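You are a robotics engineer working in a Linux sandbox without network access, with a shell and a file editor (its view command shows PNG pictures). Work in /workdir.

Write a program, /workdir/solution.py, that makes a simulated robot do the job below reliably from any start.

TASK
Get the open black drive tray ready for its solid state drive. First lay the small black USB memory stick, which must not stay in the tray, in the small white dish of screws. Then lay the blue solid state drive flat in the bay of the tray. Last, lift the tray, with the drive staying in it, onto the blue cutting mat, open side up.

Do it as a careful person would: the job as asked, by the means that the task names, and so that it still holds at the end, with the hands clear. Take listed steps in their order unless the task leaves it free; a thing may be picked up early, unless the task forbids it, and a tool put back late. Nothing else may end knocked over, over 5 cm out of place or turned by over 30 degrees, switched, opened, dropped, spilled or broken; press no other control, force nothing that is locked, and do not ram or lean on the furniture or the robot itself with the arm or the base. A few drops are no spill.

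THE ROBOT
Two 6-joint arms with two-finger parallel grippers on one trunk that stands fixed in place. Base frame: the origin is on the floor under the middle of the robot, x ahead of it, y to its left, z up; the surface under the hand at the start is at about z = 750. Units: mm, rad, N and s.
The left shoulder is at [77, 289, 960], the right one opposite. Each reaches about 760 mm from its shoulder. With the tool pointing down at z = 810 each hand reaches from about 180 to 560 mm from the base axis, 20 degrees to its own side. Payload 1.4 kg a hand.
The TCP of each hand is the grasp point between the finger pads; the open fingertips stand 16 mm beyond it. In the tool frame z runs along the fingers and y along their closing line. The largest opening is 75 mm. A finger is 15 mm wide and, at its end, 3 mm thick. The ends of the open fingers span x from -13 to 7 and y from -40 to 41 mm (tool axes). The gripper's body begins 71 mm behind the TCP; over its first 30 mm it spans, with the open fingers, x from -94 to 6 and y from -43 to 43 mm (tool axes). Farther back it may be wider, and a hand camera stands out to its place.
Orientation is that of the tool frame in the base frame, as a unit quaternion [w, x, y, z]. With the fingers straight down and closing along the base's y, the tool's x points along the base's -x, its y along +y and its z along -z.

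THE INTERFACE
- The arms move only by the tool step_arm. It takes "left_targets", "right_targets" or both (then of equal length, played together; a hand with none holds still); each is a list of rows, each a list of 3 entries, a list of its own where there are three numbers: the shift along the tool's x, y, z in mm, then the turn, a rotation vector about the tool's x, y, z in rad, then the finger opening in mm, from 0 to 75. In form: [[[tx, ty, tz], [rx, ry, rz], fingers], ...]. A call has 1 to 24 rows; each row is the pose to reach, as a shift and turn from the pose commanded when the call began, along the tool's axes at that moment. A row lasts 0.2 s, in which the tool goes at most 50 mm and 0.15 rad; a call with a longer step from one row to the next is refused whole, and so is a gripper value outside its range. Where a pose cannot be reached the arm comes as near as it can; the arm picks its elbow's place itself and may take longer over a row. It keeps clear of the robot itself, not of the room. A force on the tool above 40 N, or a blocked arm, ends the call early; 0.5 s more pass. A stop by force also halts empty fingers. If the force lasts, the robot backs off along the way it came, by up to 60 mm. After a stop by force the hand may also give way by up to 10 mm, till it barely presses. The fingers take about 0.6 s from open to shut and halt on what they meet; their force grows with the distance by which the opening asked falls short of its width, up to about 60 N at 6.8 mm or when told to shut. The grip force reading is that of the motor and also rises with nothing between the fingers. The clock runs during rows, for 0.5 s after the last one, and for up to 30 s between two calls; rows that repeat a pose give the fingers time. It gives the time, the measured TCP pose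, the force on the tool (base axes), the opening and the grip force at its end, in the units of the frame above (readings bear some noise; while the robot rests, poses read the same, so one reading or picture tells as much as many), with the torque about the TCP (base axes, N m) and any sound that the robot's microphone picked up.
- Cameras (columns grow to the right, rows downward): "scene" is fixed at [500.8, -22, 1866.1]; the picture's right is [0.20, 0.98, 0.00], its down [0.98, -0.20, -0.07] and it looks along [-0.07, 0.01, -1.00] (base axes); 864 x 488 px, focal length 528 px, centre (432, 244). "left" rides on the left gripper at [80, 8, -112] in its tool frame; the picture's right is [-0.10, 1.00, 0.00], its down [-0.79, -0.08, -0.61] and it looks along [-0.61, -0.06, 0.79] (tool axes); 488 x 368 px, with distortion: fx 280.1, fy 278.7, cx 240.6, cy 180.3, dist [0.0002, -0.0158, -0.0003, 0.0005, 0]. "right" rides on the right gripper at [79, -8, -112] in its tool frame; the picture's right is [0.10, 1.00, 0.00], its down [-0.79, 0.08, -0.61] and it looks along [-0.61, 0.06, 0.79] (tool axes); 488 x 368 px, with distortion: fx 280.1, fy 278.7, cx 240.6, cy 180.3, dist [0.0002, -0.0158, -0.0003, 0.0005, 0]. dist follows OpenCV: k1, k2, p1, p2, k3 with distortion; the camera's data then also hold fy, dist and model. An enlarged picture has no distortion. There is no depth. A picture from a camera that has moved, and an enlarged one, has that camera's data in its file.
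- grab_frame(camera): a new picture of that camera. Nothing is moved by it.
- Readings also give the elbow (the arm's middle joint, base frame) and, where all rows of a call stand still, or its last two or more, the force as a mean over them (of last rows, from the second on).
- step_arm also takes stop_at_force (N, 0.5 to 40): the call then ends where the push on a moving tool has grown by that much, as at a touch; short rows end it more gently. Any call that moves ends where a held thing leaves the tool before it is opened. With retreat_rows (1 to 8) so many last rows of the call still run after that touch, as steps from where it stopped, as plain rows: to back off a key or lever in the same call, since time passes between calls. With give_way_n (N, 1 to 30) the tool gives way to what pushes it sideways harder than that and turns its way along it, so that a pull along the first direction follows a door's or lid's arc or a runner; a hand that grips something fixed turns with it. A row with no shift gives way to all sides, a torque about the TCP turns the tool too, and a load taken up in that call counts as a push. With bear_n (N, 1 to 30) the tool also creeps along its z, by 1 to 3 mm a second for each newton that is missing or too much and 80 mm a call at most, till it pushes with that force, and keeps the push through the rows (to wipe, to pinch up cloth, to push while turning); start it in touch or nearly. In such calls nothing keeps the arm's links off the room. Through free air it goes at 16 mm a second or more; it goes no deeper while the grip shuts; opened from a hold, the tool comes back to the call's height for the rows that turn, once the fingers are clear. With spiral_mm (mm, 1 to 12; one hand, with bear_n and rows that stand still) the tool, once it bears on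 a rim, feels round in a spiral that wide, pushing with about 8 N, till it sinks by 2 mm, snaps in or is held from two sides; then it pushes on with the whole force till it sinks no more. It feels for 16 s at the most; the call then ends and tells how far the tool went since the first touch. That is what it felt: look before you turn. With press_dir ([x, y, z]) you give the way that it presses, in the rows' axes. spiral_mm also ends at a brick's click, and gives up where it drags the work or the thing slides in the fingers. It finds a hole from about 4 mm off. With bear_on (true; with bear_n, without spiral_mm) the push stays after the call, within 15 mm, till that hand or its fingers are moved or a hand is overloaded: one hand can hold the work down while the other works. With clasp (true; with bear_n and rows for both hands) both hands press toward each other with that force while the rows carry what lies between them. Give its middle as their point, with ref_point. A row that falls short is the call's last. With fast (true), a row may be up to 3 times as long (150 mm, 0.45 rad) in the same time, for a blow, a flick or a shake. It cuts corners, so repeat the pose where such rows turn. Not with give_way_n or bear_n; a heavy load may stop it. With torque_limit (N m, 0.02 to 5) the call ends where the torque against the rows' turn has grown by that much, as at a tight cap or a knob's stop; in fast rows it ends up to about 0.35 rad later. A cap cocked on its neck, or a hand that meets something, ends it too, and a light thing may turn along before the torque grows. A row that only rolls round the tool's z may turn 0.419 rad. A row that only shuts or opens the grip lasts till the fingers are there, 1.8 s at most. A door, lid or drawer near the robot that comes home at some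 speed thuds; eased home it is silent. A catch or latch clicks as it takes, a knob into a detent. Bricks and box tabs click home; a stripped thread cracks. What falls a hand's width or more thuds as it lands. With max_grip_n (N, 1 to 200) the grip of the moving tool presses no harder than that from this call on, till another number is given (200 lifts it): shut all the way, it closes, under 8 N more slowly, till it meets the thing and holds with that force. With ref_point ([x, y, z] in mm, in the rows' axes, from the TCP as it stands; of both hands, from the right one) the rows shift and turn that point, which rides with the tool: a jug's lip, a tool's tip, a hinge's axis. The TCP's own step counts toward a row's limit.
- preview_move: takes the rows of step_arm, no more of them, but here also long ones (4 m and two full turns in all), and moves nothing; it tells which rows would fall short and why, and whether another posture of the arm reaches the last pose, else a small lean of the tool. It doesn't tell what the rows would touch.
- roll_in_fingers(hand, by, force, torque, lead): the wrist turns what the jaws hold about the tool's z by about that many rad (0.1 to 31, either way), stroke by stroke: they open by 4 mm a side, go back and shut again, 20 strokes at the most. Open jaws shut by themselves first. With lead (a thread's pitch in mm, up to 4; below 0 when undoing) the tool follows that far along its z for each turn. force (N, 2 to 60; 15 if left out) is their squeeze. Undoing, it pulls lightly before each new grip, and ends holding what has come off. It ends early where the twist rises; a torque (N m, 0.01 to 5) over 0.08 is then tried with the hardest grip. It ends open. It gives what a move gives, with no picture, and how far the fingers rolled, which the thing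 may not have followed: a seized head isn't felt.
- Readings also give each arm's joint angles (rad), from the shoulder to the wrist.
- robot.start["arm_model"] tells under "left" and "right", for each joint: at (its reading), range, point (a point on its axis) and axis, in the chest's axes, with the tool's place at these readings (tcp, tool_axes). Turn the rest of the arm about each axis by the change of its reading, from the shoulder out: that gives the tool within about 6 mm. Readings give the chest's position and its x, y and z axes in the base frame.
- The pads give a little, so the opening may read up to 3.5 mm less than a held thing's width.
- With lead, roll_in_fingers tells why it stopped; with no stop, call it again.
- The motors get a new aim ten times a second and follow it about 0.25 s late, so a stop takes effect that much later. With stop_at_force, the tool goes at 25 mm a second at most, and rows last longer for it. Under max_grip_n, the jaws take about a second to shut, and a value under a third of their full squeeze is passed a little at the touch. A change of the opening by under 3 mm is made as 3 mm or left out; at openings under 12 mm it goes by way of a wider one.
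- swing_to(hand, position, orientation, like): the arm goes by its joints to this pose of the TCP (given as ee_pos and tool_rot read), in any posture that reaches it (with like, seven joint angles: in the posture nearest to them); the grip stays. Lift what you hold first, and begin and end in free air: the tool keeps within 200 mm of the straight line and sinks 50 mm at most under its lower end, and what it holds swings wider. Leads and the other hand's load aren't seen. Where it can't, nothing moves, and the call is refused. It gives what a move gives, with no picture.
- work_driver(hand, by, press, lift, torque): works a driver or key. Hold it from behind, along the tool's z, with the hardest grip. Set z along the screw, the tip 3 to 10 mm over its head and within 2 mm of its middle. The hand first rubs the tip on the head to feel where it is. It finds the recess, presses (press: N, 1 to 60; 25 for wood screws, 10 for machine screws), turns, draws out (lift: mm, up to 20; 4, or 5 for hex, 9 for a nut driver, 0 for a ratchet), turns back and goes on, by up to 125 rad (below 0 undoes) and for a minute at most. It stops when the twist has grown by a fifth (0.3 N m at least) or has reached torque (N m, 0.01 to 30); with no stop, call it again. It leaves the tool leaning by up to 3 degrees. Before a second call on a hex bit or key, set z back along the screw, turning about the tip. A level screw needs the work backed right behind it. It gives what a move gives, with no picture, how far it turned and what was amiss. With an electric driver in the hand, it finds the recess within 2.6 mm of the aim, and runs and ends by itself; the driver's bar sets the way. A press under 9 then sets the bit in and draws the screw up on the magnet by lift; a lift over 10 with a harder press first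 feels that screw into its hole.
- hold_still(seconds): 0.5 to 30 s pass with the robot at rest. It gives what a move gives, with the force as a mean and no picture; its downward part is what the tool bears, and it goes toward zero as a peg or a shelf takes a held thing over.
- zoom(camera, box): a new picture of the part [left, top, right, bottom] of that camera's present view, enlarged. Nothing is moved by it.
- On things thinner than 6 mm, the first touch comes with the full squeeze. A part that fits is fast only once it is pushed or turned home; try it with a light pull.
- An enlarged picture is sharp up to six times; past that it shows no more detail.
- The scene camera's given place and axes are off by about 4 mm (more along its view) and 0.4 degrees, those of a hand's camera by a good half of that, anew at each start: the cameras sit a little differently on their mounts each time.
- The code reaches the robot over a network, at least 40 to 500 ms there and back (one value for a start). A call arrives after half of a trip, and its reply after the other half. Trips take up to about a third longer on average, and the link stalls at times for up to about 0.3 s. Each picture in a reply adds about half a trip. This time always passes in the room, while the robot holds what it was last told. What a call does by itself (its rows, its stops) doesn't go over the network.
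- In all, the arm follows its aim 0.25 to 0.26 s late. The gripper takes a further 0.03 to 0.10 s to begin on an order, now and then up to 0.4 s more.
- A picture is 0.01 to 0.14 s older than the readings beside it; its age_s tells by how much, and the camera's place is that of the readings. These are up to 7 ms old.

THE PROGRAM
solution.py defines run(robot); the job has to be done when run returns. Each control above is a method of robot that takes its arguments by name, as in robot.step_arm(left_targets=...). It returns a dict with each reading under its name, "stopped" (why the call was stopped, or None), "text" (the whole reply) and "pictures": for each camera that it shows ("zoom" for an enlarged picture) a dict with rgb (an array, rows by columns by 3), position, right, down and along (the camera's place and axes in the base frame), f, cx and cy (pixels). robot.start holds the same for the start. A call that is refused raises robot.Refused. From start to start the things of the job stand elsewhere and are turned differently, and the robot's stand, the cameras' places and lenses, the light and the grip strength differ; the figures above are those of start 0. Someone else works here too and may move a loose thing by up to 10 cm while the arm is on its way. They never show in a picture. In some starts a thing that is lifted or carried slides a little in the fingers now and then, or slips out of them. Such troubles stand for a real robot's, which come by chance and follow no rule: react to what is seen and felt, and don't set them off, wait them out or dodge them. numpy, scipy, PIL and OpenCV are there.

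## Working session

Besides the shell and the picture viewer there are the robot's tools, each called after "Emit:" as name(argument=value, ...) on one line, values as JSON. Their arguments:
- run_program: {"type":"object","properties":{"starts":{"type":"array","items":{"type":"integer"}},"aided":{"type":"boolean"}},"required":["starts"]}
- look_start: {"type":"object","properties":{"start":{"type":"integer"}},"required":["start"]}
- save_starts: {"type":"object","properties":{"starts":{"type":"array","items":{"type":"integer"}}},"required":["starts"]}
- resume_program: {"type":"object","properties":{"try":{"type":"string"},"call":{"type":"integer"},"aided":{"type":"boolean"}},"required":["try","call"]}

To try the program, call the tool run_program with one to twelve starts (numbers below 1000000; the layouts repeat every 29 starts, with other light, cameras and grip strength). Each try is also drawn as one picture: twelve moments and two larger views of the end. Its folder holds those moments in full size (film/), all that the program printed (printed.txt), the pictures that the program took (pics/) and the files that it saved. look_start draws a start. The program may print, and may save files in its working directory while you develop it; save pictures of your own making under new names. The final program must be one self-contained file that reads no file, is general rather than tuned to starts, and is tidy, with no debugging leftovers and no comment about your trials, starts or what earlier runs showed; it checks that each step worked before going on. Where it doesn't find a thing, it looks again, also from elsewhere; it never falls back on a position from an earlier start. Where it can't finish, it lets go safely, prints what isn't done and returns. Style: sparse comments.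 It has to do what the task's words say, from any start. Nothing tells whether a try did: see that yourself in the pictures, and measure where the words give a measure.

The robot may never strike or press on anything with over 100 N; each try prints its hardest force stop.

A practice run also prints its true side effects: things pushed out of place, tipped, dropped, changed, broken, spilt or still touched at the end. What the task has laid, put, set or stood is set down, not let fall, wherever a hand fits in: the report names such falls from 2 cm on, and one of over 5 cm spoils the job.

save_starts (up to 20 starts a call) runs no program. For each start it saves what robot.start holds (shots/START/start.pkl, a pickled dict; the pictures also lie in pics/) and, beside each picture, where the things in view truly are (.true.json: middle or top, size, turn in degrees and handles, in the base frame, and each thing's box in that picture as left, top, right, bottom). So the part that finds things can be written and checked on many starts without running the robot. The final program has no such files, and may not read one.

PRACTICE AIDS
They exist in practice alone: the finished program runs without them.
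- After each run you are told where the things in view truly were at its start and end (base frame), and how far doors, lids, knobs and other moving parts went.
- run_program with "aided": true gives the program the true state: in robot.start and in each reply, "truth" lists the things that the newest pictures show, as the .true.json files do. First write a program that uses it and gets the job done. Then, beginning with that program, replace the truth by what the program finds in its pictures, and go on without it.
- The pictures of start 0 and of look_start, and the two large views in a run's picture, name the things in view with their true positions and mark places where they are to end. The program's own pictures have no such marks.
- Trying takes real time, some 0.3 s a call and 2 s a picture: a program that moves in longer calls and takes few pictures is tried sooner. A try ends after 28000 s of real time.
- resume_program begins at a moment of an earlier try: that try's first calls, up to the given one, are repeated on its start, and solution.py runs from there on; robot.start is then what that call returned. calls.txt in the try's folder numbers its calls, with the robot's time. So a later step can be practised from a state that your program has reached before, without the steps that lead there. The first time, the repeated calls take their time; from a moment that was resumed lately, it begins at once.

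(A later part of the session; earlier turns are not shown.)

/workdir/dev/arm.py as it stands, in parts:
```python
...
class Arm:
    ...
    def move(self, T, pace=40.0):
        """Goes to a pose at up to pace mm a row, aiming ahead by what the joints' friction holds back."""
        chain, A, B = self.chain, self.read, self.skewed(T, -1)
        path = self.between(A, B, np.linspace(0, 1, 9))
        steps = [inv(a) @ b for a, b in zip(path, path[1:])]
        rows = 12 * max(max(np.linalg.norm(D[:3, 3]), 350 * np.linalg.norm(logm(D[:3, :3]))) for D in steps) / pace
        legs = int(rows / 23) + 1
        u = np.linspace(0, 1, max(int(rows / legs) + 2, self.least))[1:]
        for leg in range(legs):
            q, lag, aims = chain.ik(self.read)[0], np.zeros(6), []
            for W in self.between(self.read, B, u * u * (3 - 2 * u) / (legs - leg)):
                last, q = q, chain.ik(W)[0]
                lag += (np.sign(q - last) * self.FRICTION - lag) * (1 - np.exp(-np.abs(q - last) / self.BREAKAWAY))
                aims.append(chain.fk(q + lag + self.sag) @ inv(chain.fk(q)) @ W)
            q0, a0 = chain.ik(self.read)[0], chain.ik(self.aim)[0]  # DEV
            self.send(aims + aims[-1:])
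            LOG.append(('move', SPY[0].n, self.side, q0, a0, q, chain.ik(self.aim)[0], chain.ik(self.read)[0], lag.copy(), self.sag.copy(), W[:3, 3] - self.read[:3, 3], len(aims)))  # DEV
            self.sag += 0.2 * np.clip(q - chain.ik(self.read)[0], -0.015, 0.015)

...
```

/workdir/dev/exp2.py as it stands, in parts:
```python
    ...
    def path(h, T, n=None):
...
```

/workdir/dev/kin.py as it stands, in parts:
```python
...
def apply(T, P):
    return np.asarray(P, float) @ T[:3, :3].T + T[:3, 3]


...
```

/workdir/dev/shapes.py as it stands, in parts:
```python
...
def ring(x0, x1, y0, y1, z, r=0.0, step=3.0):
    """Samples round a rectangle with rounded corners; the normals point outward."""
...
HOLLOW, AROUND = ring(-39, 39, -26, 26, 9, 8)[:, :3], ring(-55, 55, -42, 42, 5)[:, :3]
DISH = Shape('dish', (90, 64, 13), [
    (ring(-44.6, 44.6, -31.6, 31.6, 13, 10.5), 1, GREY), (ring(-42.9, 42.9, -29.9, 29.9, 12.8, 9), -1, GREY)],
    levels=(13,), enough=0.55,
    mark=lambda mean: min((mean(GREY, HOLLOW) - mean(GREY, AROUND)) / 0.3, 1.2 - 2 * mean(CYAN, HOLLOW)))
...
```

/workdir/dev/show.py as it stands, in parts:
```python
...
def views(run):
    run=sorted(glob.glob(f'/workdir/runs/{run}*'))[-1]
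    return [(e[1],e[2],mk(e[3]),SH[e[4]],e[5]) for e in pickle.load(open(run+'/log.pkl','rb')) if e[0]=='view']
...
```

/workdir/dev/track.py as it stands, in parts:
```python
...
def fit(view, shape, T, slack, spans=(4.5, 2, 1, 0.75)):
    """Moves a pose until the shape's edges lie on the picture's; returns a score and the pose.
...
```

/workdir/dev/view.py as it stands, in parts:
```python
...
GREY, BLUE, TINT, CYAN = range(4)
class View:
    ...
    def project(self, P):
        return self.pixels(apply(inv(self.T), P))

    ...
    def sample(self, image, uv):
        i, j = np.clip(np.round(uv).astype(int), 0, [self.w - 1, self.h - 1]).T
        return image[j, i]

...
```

```bash
cd /workdir/dev; sed -i 's/max(int(rows \/ legs) + 2, self.least)/int(rows \/ legs) + 2/; /self.least = 2/d' arm.py; grep -h "dish" ../runs/00[89]*/dev.txt | grep -E "area|close" | awk '{print $3,$4,$5,$6,$7,$8,$9,$10,$11,$12}' | sort | uniq | head -80; python3 show.py 009_start3 '(area|close) dish' 0-62
```

```text
area dish [ 273. -236.] 0.54 @[ 282.9 -235.3 750.9]
area dish [ 273. -236.] 0.54 @[ 283.3 -235.1 751.5]
area dish [ 273. -240.] 0.54 @[ 283.4 -235.1 751.6]
area dish [ 273. -240.] 0.56 @[ 283. -235.3 750.9]
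area dish [ 274. -240.] 0.55 @[ 283.4 -235.1 751.7]
area dish [ 274. -240.] 0.59 @[ 283.1 -235.1 751.3]
area dish [ 280. -288.] 0.81 @[ 279.7 -288. 772.2]
area dish [ 280. -288.] 0.82 @[ 279.7 -288. 772.2]
area dish [ 283. -235.] 0.56 @[ 283.3 -235.1 751.6]
area dish [ 283. -235.] 0.58 @[ 283.2 -235.2 751.3]
area dish [ 287. -284.] 0.82 @[ 279.7 -288.1 772.4]
area dish [ 301. -325.] [(0.93), (0.93), (0.93), (0.93), (0.56)]
area dish [ 306. -321.] [(0.93), (0.93), (0.93), (0.57), (0.56)]
area dish [ 306. -321.] [(0.93), (0.93), (0.93), (0.58), (0.57)]
area dish [ 306. -321.] [(0.93), (0.93), (0.93), (0.93), (0.57)]
area dish [ 335. -350.] 0.58 @[ 349.1 -340.1 765.4]
area dish [ 335. -350.] 0.93 @[ 343.1 -341.9 763.3]
area dish [ 349. -340.] 0.46 @[ 344.4 -340.6 766.5]
area dish [ 349. -340.] 0.91 @[ 342.9 -342.2 762.5]
area dish [ 350. -340.] 0.61 @[ 349. -340.2 765.3]
area dish [ 350. -340.] 0.93 @[ 343.1 -342. 763.
area dish [ 364. -301.] 0.89 @[ 377.5 -297.3 768.6]
area dish [ 377. -297.] 0.88 @[ 377.5 -297.3 768.7]
area dish [ 390 -330] 0.66 @[ 282.3 -235.7 749.6]
area dish [ 390 -330] 0.67 @[ 282.3 -235.7 749.7]
area dish [ 390 -330] 0.69 @[ 282.3 -235.7 749.6]
area dish [ 390 -330] 0.7 @[ 282.3 -235.7 749.7]
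area dish [ 390 -330] 0.72 @[ 479. -190. 758.4]
area dish [ 390 -330] 0.83 @[ 341.8 -343.4 759.9]
area dish [ 390 -330] 0.83 @[ 378.1 -297.8 758.5]
area dish [ 390 -330] 0.84 @[ 282.1 -235.8 749.3]
area dish [ 390 -330] 0.86 @[ 341.3 -343.9 758.7]
area dish [ 390 -330] 0.86 @[ 341.4 -343.8 758.9]
area dish [ 390 -330] 0.86 @[ 341.4 -343.8 759.
area dish [ 390 -330] 0.9 @[ 279.1 -287.7 765.5]
area dish [ 390 -330] [(0.78), (0.78), (0.51), (0.51), (0.41)]
area dish [ 479. -195.] 0.8 @[ 479.5 -190.7 763.9]
area dish [ 480. -191.] 0.79 @[ 479.5 -190.6 763.6]
area dish [ 480. -191.] 0.81 @[ 479.6 -190.6 763.8]
area dish [336. -91.] 0.9 @[335.7 -91.1 767.3] -35.8 
area dish [336. -91.] 0.9 @[335.7 -91.1 767.3] 144.2 
area dish [336. -91.] 0.91 @[335.7 -91.1 767.4] -35.8 
area dish [343. -92.] 0.91 @[335.8 -91.1 767.3] 144.2 
area dish [390 0] 0.16 @[ 304.1 -162.1 751.1] 160.2
area dish [390 0] 0.33 @[288.3 -87.2 750.2] 143.0 
area dish [390 0] 0.4 @[359.4 23.7 752.5] -73.7 
area dish [390 0] 0.42 @[344.4 32.5 755.5] -164.5 
area dish [390 0] 0.45 @[441.5 51.3 747.1] -99.0 
area dish [390 0] 0.46 @[ 596.4 -108.9 744.6] -89.8
area dish [390 0] 0.5 @[224.9 139.7 748.3] 110.7 
area dish [390 0] 0.5 @[408.5 83.7 745.5] 11.7 
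area dish [390 0] 0.5 @[443.5 78.6 749.7] -7.7 
area dish [390 0] 0.52 @[445.2 96. 746.7] -8.1 
area dish [390 0] 0.53 @[445.2 96. 746.8] -8.1 
area dish [390 0] 0.56 @[283.8 -11.6 741.9] -163.9 
area dish [390 0] 0.85 @[336.5 -91.6 761.4] -35.8 
area dish [390 0] [(0.59), (0.59), (0.58), (0.58), (0.08)] @[543.
area dish [390 330] 0.47 @[550.3 343.8 752.5] -85.9 
area dish [390 330] 0.49 @[588.9 382.8 745.4] 4.4 
area dish [390 330] 0.5 @[524. 427.8 746. ] 3.3
area dish [390 330] 0.51 @[329.1 288.9 754.3] 72.6 
area dish [390 330] 0.51 @[331.2 279.7 762.3] -108.0 
area dish [390 330] 0.52 @[331.2 279.7 762.2] -108.0 
area dish [390 330] 0.54 @[339.6 327.7 741.9] 51.0 
area dish [390 330] 0.55 @[339.6 327.7 742. ] 51.0
area dish [390 330] 0.57 @[525.2 379.6 743.9] -175.5 
area dish [390 330] 0.57 @[525.2 379.6 744.2] -175.7 
area dish [390 330] 0.6 @[542.7 407.3 749.9] 93.6 
area dish [390 330] 0.61 @[542.7 407.4 749.7] 93.6 
area dish [390 330] [(0.51), (0.51), (0.5), (0.5), (0.5)] @[305.1
area dish [660 0] 0.0 @[541.8 148.5 732.6] 0.4 
area dish [660 0] 0.0 @[541.8 148.5 732.7] 0.4 
area dish [660 0] 0.0 @[541.8 148.6 732.8] 0.3 
area dish [660 0] 0.0 @[578.5 86. 743.3] 90.4 
area dish [660 0] 0.0 @[759. 190.1 748.2] -179.5 
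area dish [660 0] 0.0 @[759. 190.1 748.3] -179.5 
area dish [660 0] 0.45 @[ 596.1 -109. 743.8] 90.1
area dish [660 0] 0.48 @[600.4 101.7 749.8] 92.1 
close dish 0.36 @[299.7 317.9 748.4] 90.8   
close dish 0.39 @[307. 323.3 752.2] 90.8   
16
```

View /workdir/dev/a.png

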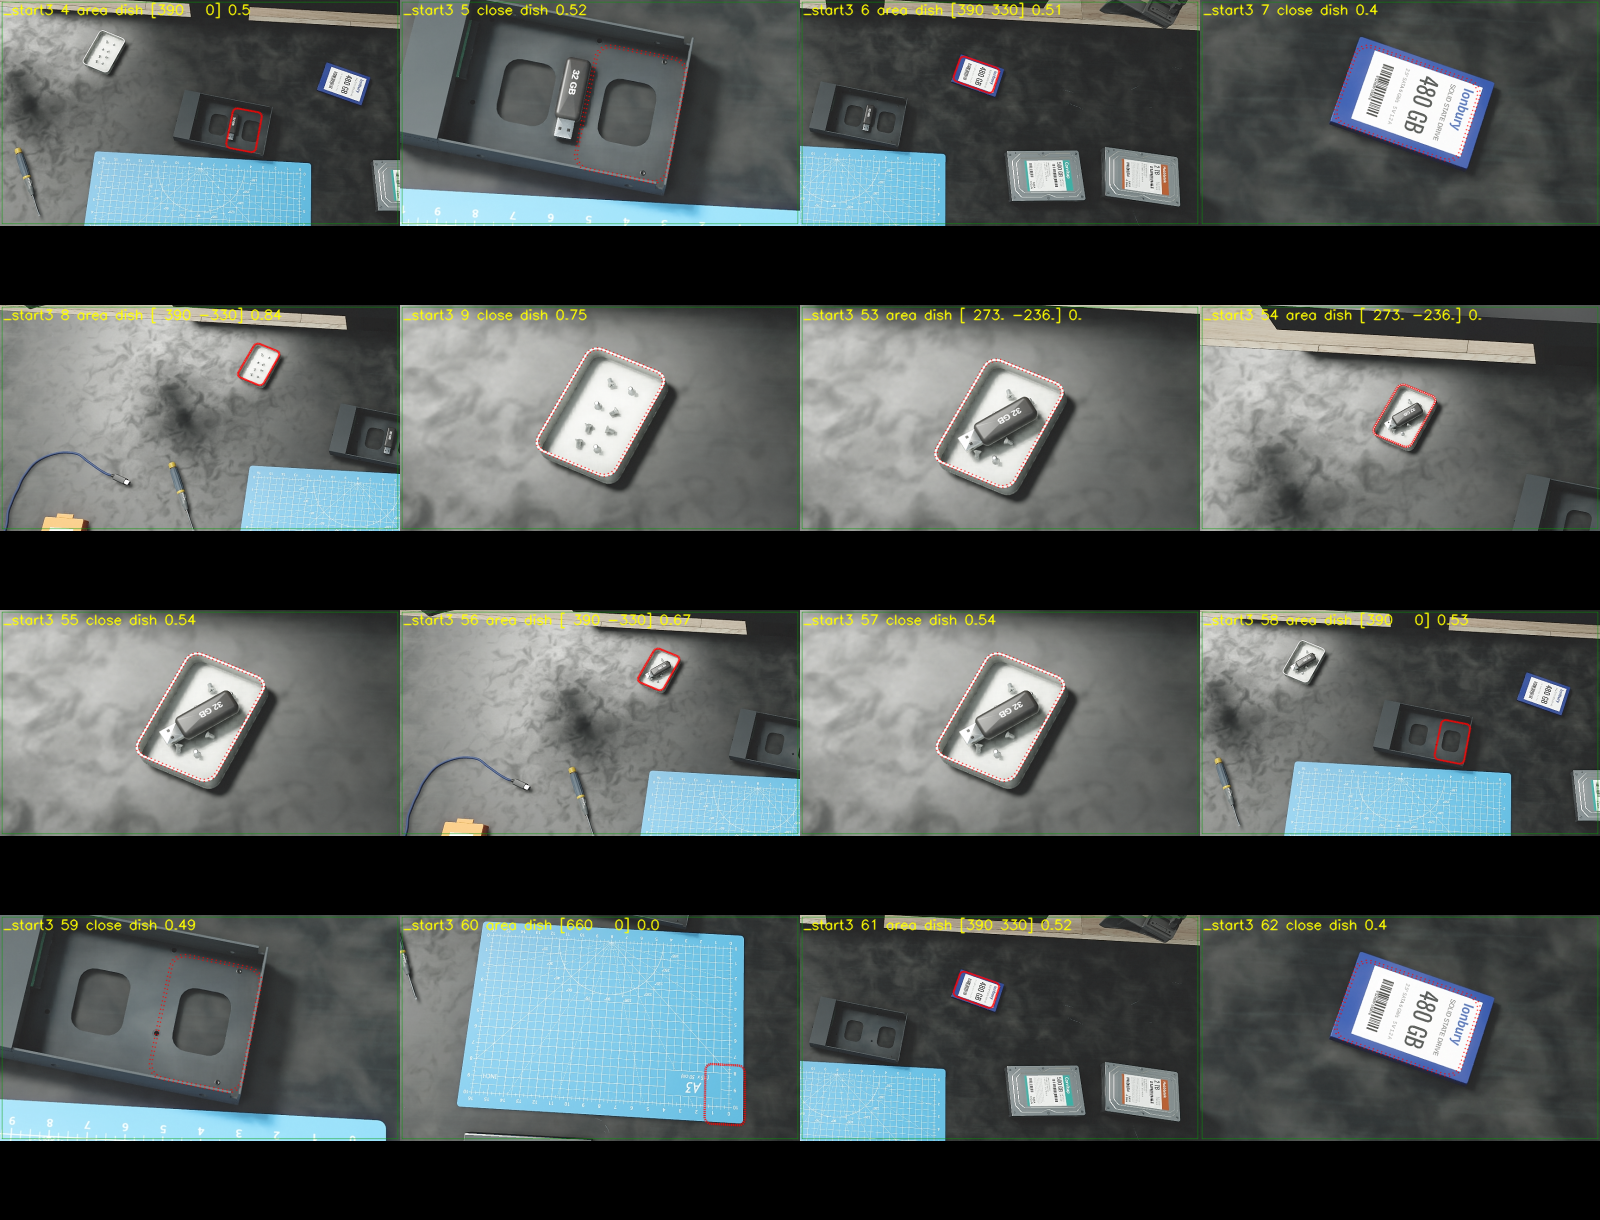

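```bash
cd /workdir/dev; cat > t15.py <<'E'
import sys; sys.path.insert(0,'/workdir/dev')
from show import *
import copy
RAW=copy.copy(DISH); RAW.mark=lambda m:1
LIP=ring(-43.7,43.7,-30.7,30.7,13,10)[:,:3]
seen=set()
for run in ['008_start0']+['009_start%d'%k for k in range(1,7)]:
    for n,text,v,sh,T in views(run):
        if sh is DISH:
            key=(run,text.split()[0],tuple((T[:2,3]/15).round()),round(float(re.findall(r'\d\.\d+',text)[0])*10)) if (re:=__import__('re')) else 0
            if key in seen: continue
            seen.add(key)
            s,T2=fit(v,RAW,T,(2,2,2,.01,.01,.02),(1,.75))
            def mean(layer,P):
                uv=v.project(apply(T2,P)); free=v.sample(v.free,uv); return float(v.sample(v.layers[layer],uv)@free)/max(int(free.sum()),1)
            if s>0.45: print(run[-6:],n,text[:5],T[:2,3].round(),'raw %.2f lip %.2f hollow %.2f around %.2f cyan %.2f'%(s,mean(GREY,LIP),mean(GREY,HOLLOW),mean(GREY,AROUND),mean(CYAN,HOLLOW)))
E
python3 t15.py | sort -k8,8 -t' ' | awk '{print}' | sed 's/  */ /g' | sort -t'w' -k2 | head -120
```

```text
start6 127 close [279. -14.] raw 0.45 lip 4.96 hollow 4.89 around 4.13 cyan 0.00
start3 195 area [441. 51.] raw 0.46 lip 4.89 hollow 5.04 around 4.10 cyan 0.00
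start5 5 close [219. 135.] raw 0.46 lip 5.05 hollow 5.06 around 4.22 cyan 0.00
start6 164 area [ 596. -109.] raw 0.46 lip 5.20 hollow 5.31 around 4.33 cyan 0.00
start6 166 area [ 596. -109.] raw 0.46 lip 5.21 hollow 5.26 around 4.31 cyan 0.00
start3 232 area [600. 102.] raw 0.48 lip 5.02 hollow 5.07 around 4.23 cyan 0.00
start2 7 close [589. 391.] raw 0.48 lip 5.06 hollow 5.31 around 4.71 cyan 0.00
start2 5 close [409. 82.] raw 0.49 lip 4.76 hollow 4.77 around 4.34 cyan 0.00
start2 6 area [589. 383.] raw 0.49 lip 5.47 hollow 5.41 around 4.75 cyan 0.01
start2 4 area [409. 84.] raw 0.50 lip 4.52 hollow 4.51 around 4.19 cyan 0.00
start5 4 area [225. 140.] raw 0.50 lip 4.79 hollow 5.06 around 4.11 cyan 0.00
start5 6 area [524. 428.] raw 0.50 lip 5.32 hollow 5.34 around 4.62 cyan 0.05
start3 199 close [542. 409.] raw 0.50 lip 5.33 hollow 5.36 around 5.03 cyan 0.02
start4 5 area [550. 344.] raw 0.50 lip 5.37 hollow 5.38 around 5.10 cyan 0.12
start0 7 area [305. 327.] raw 0.51 lip 5.05 hollow 5.22 around 4.22 cyan 0.00
start6 169 close [535. 400.] raw 0.51 lip 5.23 hollow 5.40 around 5.05 cyan 0.17
start3 4 area [444. 79.] raw 0.52 lip 4.40 hollow 4.36 around 4.08 cyan 0.00
start3 5 close [448. 96.] raw 0.52 lip 4.58 hollow 4.68 around 4.30 cyan 0.00
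start3 6 area [331. 280.] raw 0.52 lip 4.77 hollow 5.10 around 4.09 cyan 0.00
start4 6 close [543. 362.] raw 0.52 lip 5.22 hollow 5.28 around 4.86 cyan 0.17
start5 7 close [538. 419.] raw 0.52 lip 5.32 hollow 5.38 around 4.85 cyan 0.12
start6 6 area [340. 328.] raw 0.54 lip 5.00 hollow 5.37 around 4.17 cyan 0.00
start6 58 area [340. 328.] raw 0.55 lip 5.01 hollow 5.37 around 4.18 cyan 0.00
start3 58 area [445. 96.] raw 0.56 lip 4.48 hollow 4.38 around 4.10 cyan 0.00
start6 126 area [284. -12.] raw 0.57 lip 4.90 hollow 5.16 around 3.92 cyan 0.00
start6 129 area [525. 380.] raw 0.57 lip 5.34 hollow 5.28 around 4.82 cyan 0.00
start0 4 area [543. 143.] raw 0.59 lip 5.26 hollow 5.27 around 4.81 cyan 1.00
start3 198 area [543. 407.] raw 0.60 lip 5.36 hollow 5.35 around 4.98 cyan 0.04
start6 10 area [542. 149.] raw 0.62 lip 5.29 hollow 5.20 around 4.70 cyan 1.00
start6 51 area [ 349. -340.] raw 0.65 lip 5.17 hollow 5.10 around 4.83 cyan 0.00
start6 123 close [ 350. -340.] raw 0.66 lip 5.17 hollow 5.09 around 4.84 cyan 0.00
start2 8 area [ 479. -190.] raw 0.72 lip 5.62 hollow 5.53 around 4.77 cyan 0.00
start2 9 close [ 480. -191.] raw 0.72 lip 5.63 hollow 5.47 around 4.78 cyan 0.00
start0 10 area [ 304. -324.] raw 0.79 lip 5.59 hollow 5.41 around 4.86 cyan 0.00
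start2 52 area [ 480. -191.] raw 0.80 lip 5.63 hollow 5.42 around 4.77 cyan 0.00
start5 9 close [ 280. -288.] raw 0.82 lip 5.59 hollow 5.43 around 4.61 cyan 0.00
start4 7 area [ 378. -298.] raw 0.83 lip 5.44 hollow 5.25 around 4.41 cyan 0.00
start6 8 area [ 342. -343.] raw 0.83 lip 5.52 hollow 5.25 around 4.73 cyan 0.00
start5 59 area [ 280. -288.] raw 0.83 lip 5.60 hollow 5.47 around 4.74 cyan 0.00
start3 8 area [ 282. -236.] raw 0.84 lip 5.62 hollow 5.24 around 4.90 cyan 0.00
start1 4 area [336. -92.] raw 0.85 lip 5.50 hollow 5.32 around 4.53 cyan 0.00
start3 31 sight [ 273. -237.] raw 0.85 lip 5.51 hollow 5.05 around 4.73 cyan 0.00
start4 27 sight [ 365. -301.] raw 0.85 lip 5.52 hollow 5.07 around 4.73 cyan 0.00
start3 9 close [ 283. -235.] raw 0.85 lip 5.61 hollow 5.19 around 4.92 cyan 0.00
start2 29 sight [ 479. -196.] raw 0.86 lip 5.61 hollow 5.38 around 4.68 cyan 0.00
start4 29 sight [ 364. -300.] raw 0.87 lip 5.49 hollow 5.09 around 4.68 cyan 0.00
start6 9 close [ 345. -340.] raw 0.87 lip 5.54 hollow 5.02 around 4.78 cyan 0.00
start4 8 close [ 377. -297.] raw 0.88 lip 5.51 hollow 5.21 around 4.46 cyan 0.00
start1 24 sight [342. -93.] raw 0.88 lip 5.52 hollow 5.22 around 4.53 cyan 0.00
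start4 43 area [ 377. -297.] raw 0.89 lip 5.54 hollow 5.21 around 4.53 cyan 0.00
start6 53 close [ 345. -340.] raw 0.89 lip 5.56 hollow 5.00 around 4.84 cyan 0.00
start6 121 area [ 344. -341.] raw 0.89 lip 5.56 hollow 5.00 around 4.85 cyan 0.00
start1 5 close [336. -91.] raw 0.89 lip 5.60 hollow 5.40 around 4.68 cyan 0.00
start3 107 close [ 283. -235.] raw 0.89 lip 5.61 hollow 5.12 around 4.93 cyan 0.00
start3 53 area [ 283. -235.] raw 0.89 lip 5.61 hollow 5.12 around 4.93 cyan 0.00
start3 55 close [ 283. -235.] raw 0.89 lip 5.61 hollow 5.12 around 4.93 cyan 0.00
start3 56 area [ 282. -236.] raw 0.89 lip 5.61 hollow 5.14 around 4.91 cyan 0.00
start0 11 close [ 306. -321.] raw 0.89 lip 5.62 hollow 5.29 around 4.91 cyan 0.00
start4 32 sight [ 364. -301.] raw 0.90 lip 5.50 hollow 4.92 around 4.68 cyan 0.00
start6 31 sight [ 334. -351.] raw 0.90 lip 5.55 hollow 5.16 around 4.49 cyan 0.00
start3 40 sight [ 273. -236.] raw 0.91 lip 5.44 hollow 4.98 around 4.65 cyan 0.00
start0 34 sight [ 300. -326.] raw 0.91 lip 5.58 hollow 5.15 around 4.48 cyan 0.00
start1 47 area [336. -91.] raw 0.91 lip 5.59 hollow 5.35 around 4.68 cyan 0.00
start5 8 area [ 279. -288.] raw 0.91 lip 5.60 hollow 5.48 around 4.68 cyan 0.00
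start5 36 sight [ 285. -287.] raw 0.93 lip 5.63 hollow 5.42 around 4.42 cyan 0.00
start6 52 area [ 343. -342.] raw 0.94 lip 5.58 hollow 5.12 around 4.82 cyan 0.00
start0 54 area [ 305. -323.] raw 0.94 lip 5.62 hollow 5.29 around 4.87 cyan 0.00
start3 106 area [ 283. -235.] raw 0.96 lip 5.62 hollow 5.10 around 4.92 cyan 0.00
start3 73 sweep [ 273. -240.] raw 0.61 lip 5.63 hollow 5.50 around 4.75 cyan 0.00
start3 116 sweep [314. 298.] raw 0.47 lip 5.17 hollow 5.27 around 4.62 cyan 0.00
start3 64 sweep [324. 295.] raw 0.47 lip 5.27 hollow 5.53 around 4.65 cyan 0.00
start3 66 sweep [554. 431.] raw 0.52 lip 5.39 hollow 5.30 around 4.79 cyan 0.00
start3 118 sweep [556. 420.] raw 0.51 lip 5.35 hollow 5.23 around 4.88 cyan 0.00
```

```bash
cd /workdir/dev; grep -h -E "sight tray|PRINT" ../runs/009_start1/dev.txt; python3 show.py 009_start1 'sight tray' 60-400
```

```text
12 27s sight tray 0.9 shift [ 5.  -7.3  2.2] tilt [0.8 2.6] @[263.3  74.3 752.2] 88.7
14 30s sight tray 0.88 shift [ 1.7  0.4 -0.1] tilt [-0.1  0. ] @[266.6  80.  753. ] 88.4
16 32s sight tray 0.88 shift [-1.7  1.   0.2] tilt [-0.1  0.1] @[264.8  81.  753.2] 88.7
74 128s sight tray 0.0 shift [5.7 7.7 1.4] tilt [ 1.2 -0.1] @[264.   89.4 751.4] 92.7
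75 128s sight tray 0.3 shift [ -3.  -25.3   2.9] tilt [1.6 2. ] @[255.3  56.3 752.9] -96.4
75 128s PRINT the tray is not where it was
128 220s sight tray 0.45 shift [ 4.7 21.5  1.3] tilt [2.1 0.6] @[263.  103.1 751.3] 92.5
129 220s sight tray 0.31 shift [ -4.9 -24.4   1.9] tilt [2.5 2.1] @[253.4  57.2 751.9] -97.4
129 220s PRINT the tray is not where it was
163 288s sight tray 0.65 shift [6.  7.6 1.3] tilt [0.3 0.7] @[264.3  89.2 751.3] 93.0
165 291s sight tray 0.69 shift [ 1.   0.7 -0.5] tilt [0.2 0. ] @[265.6  90.8 751.1] 93.3
168 293s sight tray 0.76 shift [-0.4 -0.4 -0.4] tilt [-0.1 -0.3] @[265.4  90.5 750.7] 93.3
186 331s sight tray 0.74 shift [ 4.1  3.7 -2.9] tilt [1.  0.2] @[262.4  85.3 747.1] 92.8
189 335s sight tray 0.69 shift [ 0.4  1.4 -0.4] tilt [-0.6  0.3] @[265.2  87.2 745.9] 93.4
9
```

View /workdir/dev/a.png

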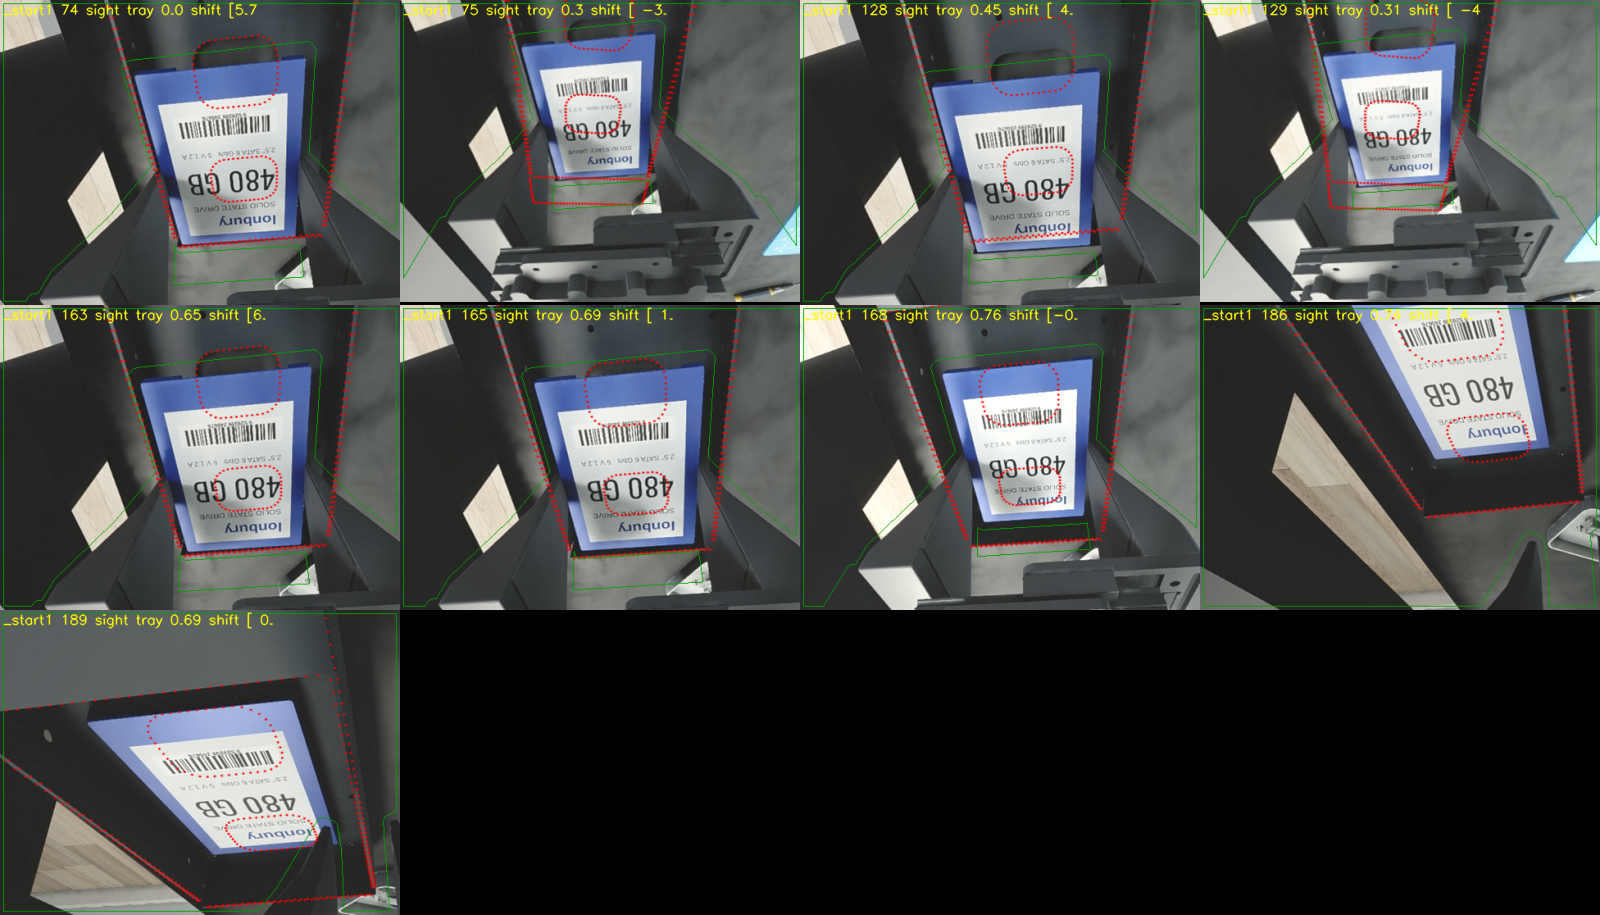

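```bash
cd /workdir/dev; for r in ../runs/009*; do echo $r; n=$(grep -n "plan tray" $r/dev.txt | head -1 | cut -d: -f1); grep -E "(area|close) tray" <(head -$n $r/dev.txt) | tail -1; tail -n +$n $r/dev.txt | grep -E "plan tray|sight tray|in hand|touch|close tray|area tray" | head -12; done; cat tplan.py
```

```text
../runs/009_start1
182 318s area tray [265.  90.] 0.8 @[258.3  81.5 752. ] 92.8
183 318s plan tray left 2.05 pitch 30 at [310.  90. 781.] -87 to [627. 178. 784.] 0 ease 1.0
186 331s sight tray 0.74 shift [ 4.1  3.7 -2.9] tilt [1.  0.2] @[262.4  85.3 747.1] 92.8
189 335s sight tray 0.69 shift [ 0.4  1.4 -0.4] tilt [-0.6  0.3] @[265.2  87.2 745.9] 93.4
193 342s in hand 0.62 [-0.7 -0.3 -0.1] [-0.2 -0.1  0.4] @[265.9  87.8 772.3] 94.0
197 354s in hand 0.64 [ 0.3 -0.   0.1] [-0.2  0.   0.1] @[631.2 125.5 775.3] -179.2
199 359s touch 11 0.7 [623.8 178.7 780.5]
200 360s touch 3 2.7 [625.6 178.1 779.5]
201 361s touch 3 5.6 [625.7 178.2 779.4]
210 376s area tray [633. 126.] 0.72 @[627.  122.8 753.2] 179.5
211 376s area tray [633. 126.] 0.73 @[626.7 122.5 753.8] 179.7
212 376s close tray 0.72 @[626.7 122.7 753.8] 179.5
213 376s area tray [660   0] 0.75 @[626.8 122.5 753.3] 179.6
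../runs/009_start2
107 124s close tray 0.34 @[ 497.1 -218.5  753.7] 90.4
108 124s plan tray right 2.77 pitch 37 at [361.  21. 780.] 101 to [ 622. -161.  783.] 60 ease 1.0
111 148s sight tray 0.8 shift [ 2.  -6.3 -2.1] tilt [-0.2  0.5] @[412.4  31.1 747.9] -79.4
113 150s sight tray 0.68 shift [ 1.7 -3.5 -0.3] tilt [ 0.4 -0.5] @[413.6  28.8 747.5] -79.7
115 151s sight tray 0.66 shift [ 0.1  0.1 -0. ] tilt [0.1 0. ] @[414.   28.3 747.7] -79.7
120 158s in hand 0.73 [-0.8 -0.5 -0.2] [-0.7  0.2 -0.1] @[404.3  23.7 762.4] -79.8
124 166s in hand 0.74 [-0.  -0.1 -0.1] [-0.3  0.1  0. ] @[ 669.7 -179.4  777.8] -119.8
126 170s touch 11 1.2 [ 622.1 -159.7  783.5]
127 171s touch 3 3.8 [ 622.8 -159.7  783.1]
128 172s touch 3 6.6 [ 622.8 -159.7  782.9]
137 185s area tray [ 670. -180.] 0.73 @[ 667.9 -175.8  752.8] -120.1
../runs/009_start3
200 244s area tray [427.  35.] 0.79 @[429.7  34.4 736.1] -98.3
201 244s plan tray left 1.61 pitch 30 at [379.  48. 781.] -98 to [549.  84. 784.] -90 ease 1.0
204 260s sight tray 0.69 shift [ 2.  -3.3  1.9] tilt [-1.6  0. ] @[431.7  31.1 751.9] -101.0
206 262s sight tray 0.66 shift [-0.5  1.   0.2] tilt [0.2 0.5] @[427.6  32.2 750.6] -101.0
211 268s in hand 0.68 [ 1.9 -0.5  1.7] [-0.1 -0.  -0.4] @[417.2  35.3 775. ] -102.4
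214 273s in hand 0.66 [ 0.6  0.1 -1. ] [0.2 2.5 0.3] @[603.2  78.9 783.3] -89.5
216 276s touch 11 1.6 [549.   86.8 782.9]
217 277s touch 3 4.3 [549.6  86.8 782.6]
218 278s touch 3 7.1 [549.6  86.5 782.4]
236 293s area tray [601.  78.] 0.78 @[600.3  80.  739.5] -87.1
../runs/009_start4
88 130s area tray [295. -48.] 0.79 @[310.2 -46.3 747.5] 52.0
89 130s plan tray right 1.9 pitch 0 at [351. -78. 780.] 52 to [ 543. -193.  783.] -90 ease 1.0
92 140s sight tray 0.76 shift [-11.5 -16.8   1.9] tilt [-1.3  0.1] @[298.7 -63.1 751.9] 53.2
98 147s sight tray 0.7 shift [ 1.9 -0.  -1.6] tilt [0.9 0. ] @[297.8 -62.9 751.5] 53.0
102 151s sight tray 0.69 shift [-0.3  1.2  0.2] tilt [ 0.2 -0.2] @[298.4 -61.8 751.2] 53.0
107 158s in hand 0.66 [ 1.2 -0.3 -0.6] [-0.4 -0.1 -0.5] @[298.6 -62.8 775.5] 52.2
112 174s in hand 0.54 [ 0.4 -0.5  0.1] [-0.6  0.1 -0. ] @[ 594.4 -191.7  781.2] -89.6
114 178s touch 11 0.1 [ 540.3 -190.2  782.8]
115 179s touch 3 0.8 [ 540.9 -190.   780.5]
116 180s touch 3 3.9 [ 541.5 -191.2  780.6]
117 181s touch 3 6.4 [ 541.1 -190.1  780.1]
125 193s area tray [ 595. -193.] 0.73 @[ 606.7 -187.5  751.6] -90.8
../runs/009_start5
140 194s area tray [297. -52.] 0.8 @[304.2 -39.2 755.9] -125.2
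141 194s plan tray right 1.23 pitch 8 at [261. -11. 781.] 55 to [ 542. -136.  784.] 90 ease 0.96
144 204s sight tray 0.78 shift [ 6.2 17.7  4.8] tilt [-0.7 -1.4] @[310.4 -21.5 754.8] -122.3
150 211s sight tray 0.7 shift [-0.2  2.   0.1] tilt [-0.  -0.1] @[308.7 -22.7 754.8] -122.3
155 216s sight tray 0.71 shift [-0.1  0.2  0.2] tilt [-0.  0.] @[308.6 -22.6 755.1] -122.3
160 223s in hand 0.65 [ 0.1 -0.2 -0.5] [ 0.1 -0.1 -0.4] @[305.5 -24.9 779.2] -122.6
164 231s in hand 0.67 [-0.  -0.3  0.3] [-0.3  0.2  0.2] @[ 592.  -135.4  783.6] -89.4
166 235s touch 11 0.0 [ 539.3 -130.6  788.1]
167 236s touch 3 2.2 [ 540.4 -131.2  787.3]
168 237s touch 3 5.0 [ 540.2 -130.2  787.1]
169 238s touch 3 7.7 [ 540.4 -130.3  786.8]
178 253s area tray [ 594. -134.] 0.72 @[ 584.  -141.7  758. ] -93.0
../runs/009_start6
131 156s area tray [301. -31.] 0.79 @[308.5  -1.  753.4] 15.8
132 156s plan tray right 1.43 pitch -8 at [324. -51. 780.] 16 to [ 546. -136.  783.] -90 ease 1.0
134 169s sight tray 0.72 shift [-3.9 -6.1  4.7] tilt [ 0.6 -1.7] @[304.6  -7.1 754.7] 16.8
136 171s sight tray 0.69 shift [ 0.8 -1.1 -0.3] tilt [-0.1 -0.3] @[306.8 -11.8 752.9] 16.4
141 178s in hand 0.57 [1.  0.  0.4] [ 0.4 -0.2 -0.2] @[306.8 -13.1 778.8] 16.3
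145 190s in hand 0.61 [-1.2  0.  -1.8] [ 0.3  3.3 -0.1] @[ 595.4 -132.1  779.8] -90.3
147 194s touch 11 3.5 [ 548.  -131.2  791. ]
148 195s touch 3 3.2 [ 547.6 -131.4  787.7]
149 196s touch 3 3.9 [ 548.5 -131.   785.4]
150 197s touch 3 3.5 [ 547.4 -131.4  782. ]
151 198s touch 3 5.3 [ 549.  -130.9  780.8]
170 212s area tray [ 598. -134.] 0.81 @[ 601.2 -129.8  755.4] -90.3
import sys,time; sys.path.insert(0,'/workdir/dev')
from util import *
from arm import *
from itertools import product
class R: pass
def tool_at(point,yaw,pitch):
    R=down(yaw,pitch)
    return pose(R,np.array(point)-[*(R[:2,2]*12),(FINGER*[1,0,1]@R[2]).min()])
PITCH=np.radians([0,8,-8,15,-15,22,-22,30,-30])
def spot(arm,T,g): return min(arm.ease(raised(T,dz),g) for dz in (0,25,50))
def route(arm,A,B,up,g):
    e=min(spot(arm,A,g),spot(arm,B,g))
    if e<0: return e
    return min([e]+[arm.ease(T,g) for T in arm.between(raised(A,up),raised(B,up),np.linspace(0,1,6)[1:-1])])
for i in range(29):
    s=pickle.load(open(f'shots/{i}/start.pkl','rb')); t=truth({'truth':json.load(open(f'shots/{i}/pics/000_scene.true.json'))['things']})
    r=R(); r.start=s; arms=[Arm(r,'left'),Arm(r,'right')]
    tray,drive,dish=[tpose(t[n]) for n in('enclosure tray','solid state drive','screw dish')]
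    stick=tray@pose(rz(PI/2),(-20,0,5))
    out=[]
    for X,Y,pts,g in ((stick,dish@pose(None,(0,0,8)),[(-5,0,2.5)],36),(drive,tray@pose(None,(-16.4,0,5)),[(0,0,1),(20,0,1),(-20,0,1)],75)):
        o=[]
        for arm,p,y,f,pt in product(arms,PITCH,(0,PI),(0,PI),pts):
            G=tool_at(pt,y,p)
            o.append((round(min(route(arm,X@G,Y@pose(rz(f))@G,45,g),1),2),-abs(pt[0]),-abs(round(np.degrees(p))),arm.side[0],round(np.degrees(p))))
        out.append(max(o)[::1])
    m=np.array(t['blue cutting mat']['top']); t0=time.time(); o=[]
    for arm,p,y,w in product(arms,PITCH,(0,PI),(-52,52)):
            G=tool_at((0,w,14),y,p); A=tray@G
            if spot(arm,A,24)<0.6: continue
            for yaw in np.arange(0,2*PI,PI/12):
              ext=np.abs(rz(yaw)[:2,:2])@[94.5,53]
              for mg in (45,30,20,10,0):
                for yy in np.linspace(-1,1,5):
                  Y=pose(rz(yaw),(m[0]-150+mg+ext[0],m[1]+yy*(225-mg-ext[1]),753))
                  B=Y@G
                  o.append((-mg/30+abs(p)*1.5+abs(wrap(yaw-yaw_of(tray)))*0.2+np.linalg.norm(Y[:2,3]-tray[:2,3])/600,mg,arm,A,B,p,yaw))
    o.sort(key=lambda a:a[0]); best=None
    for k,a in enumerate(o):
        if a[2].ease(a[4],24)>=0.6 and route(a[2],a[3],a[4],35,24)>=0.6: best=(a[1],a[2].side[0],round(np.degrees(a[5])),round(np.degrees(wrap(a[6]-yaw_of(tray)))),a[4][:2,3].round(0)); break
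    print(i,out,m[:2],best,k,round(time.time()-t0,1))
```

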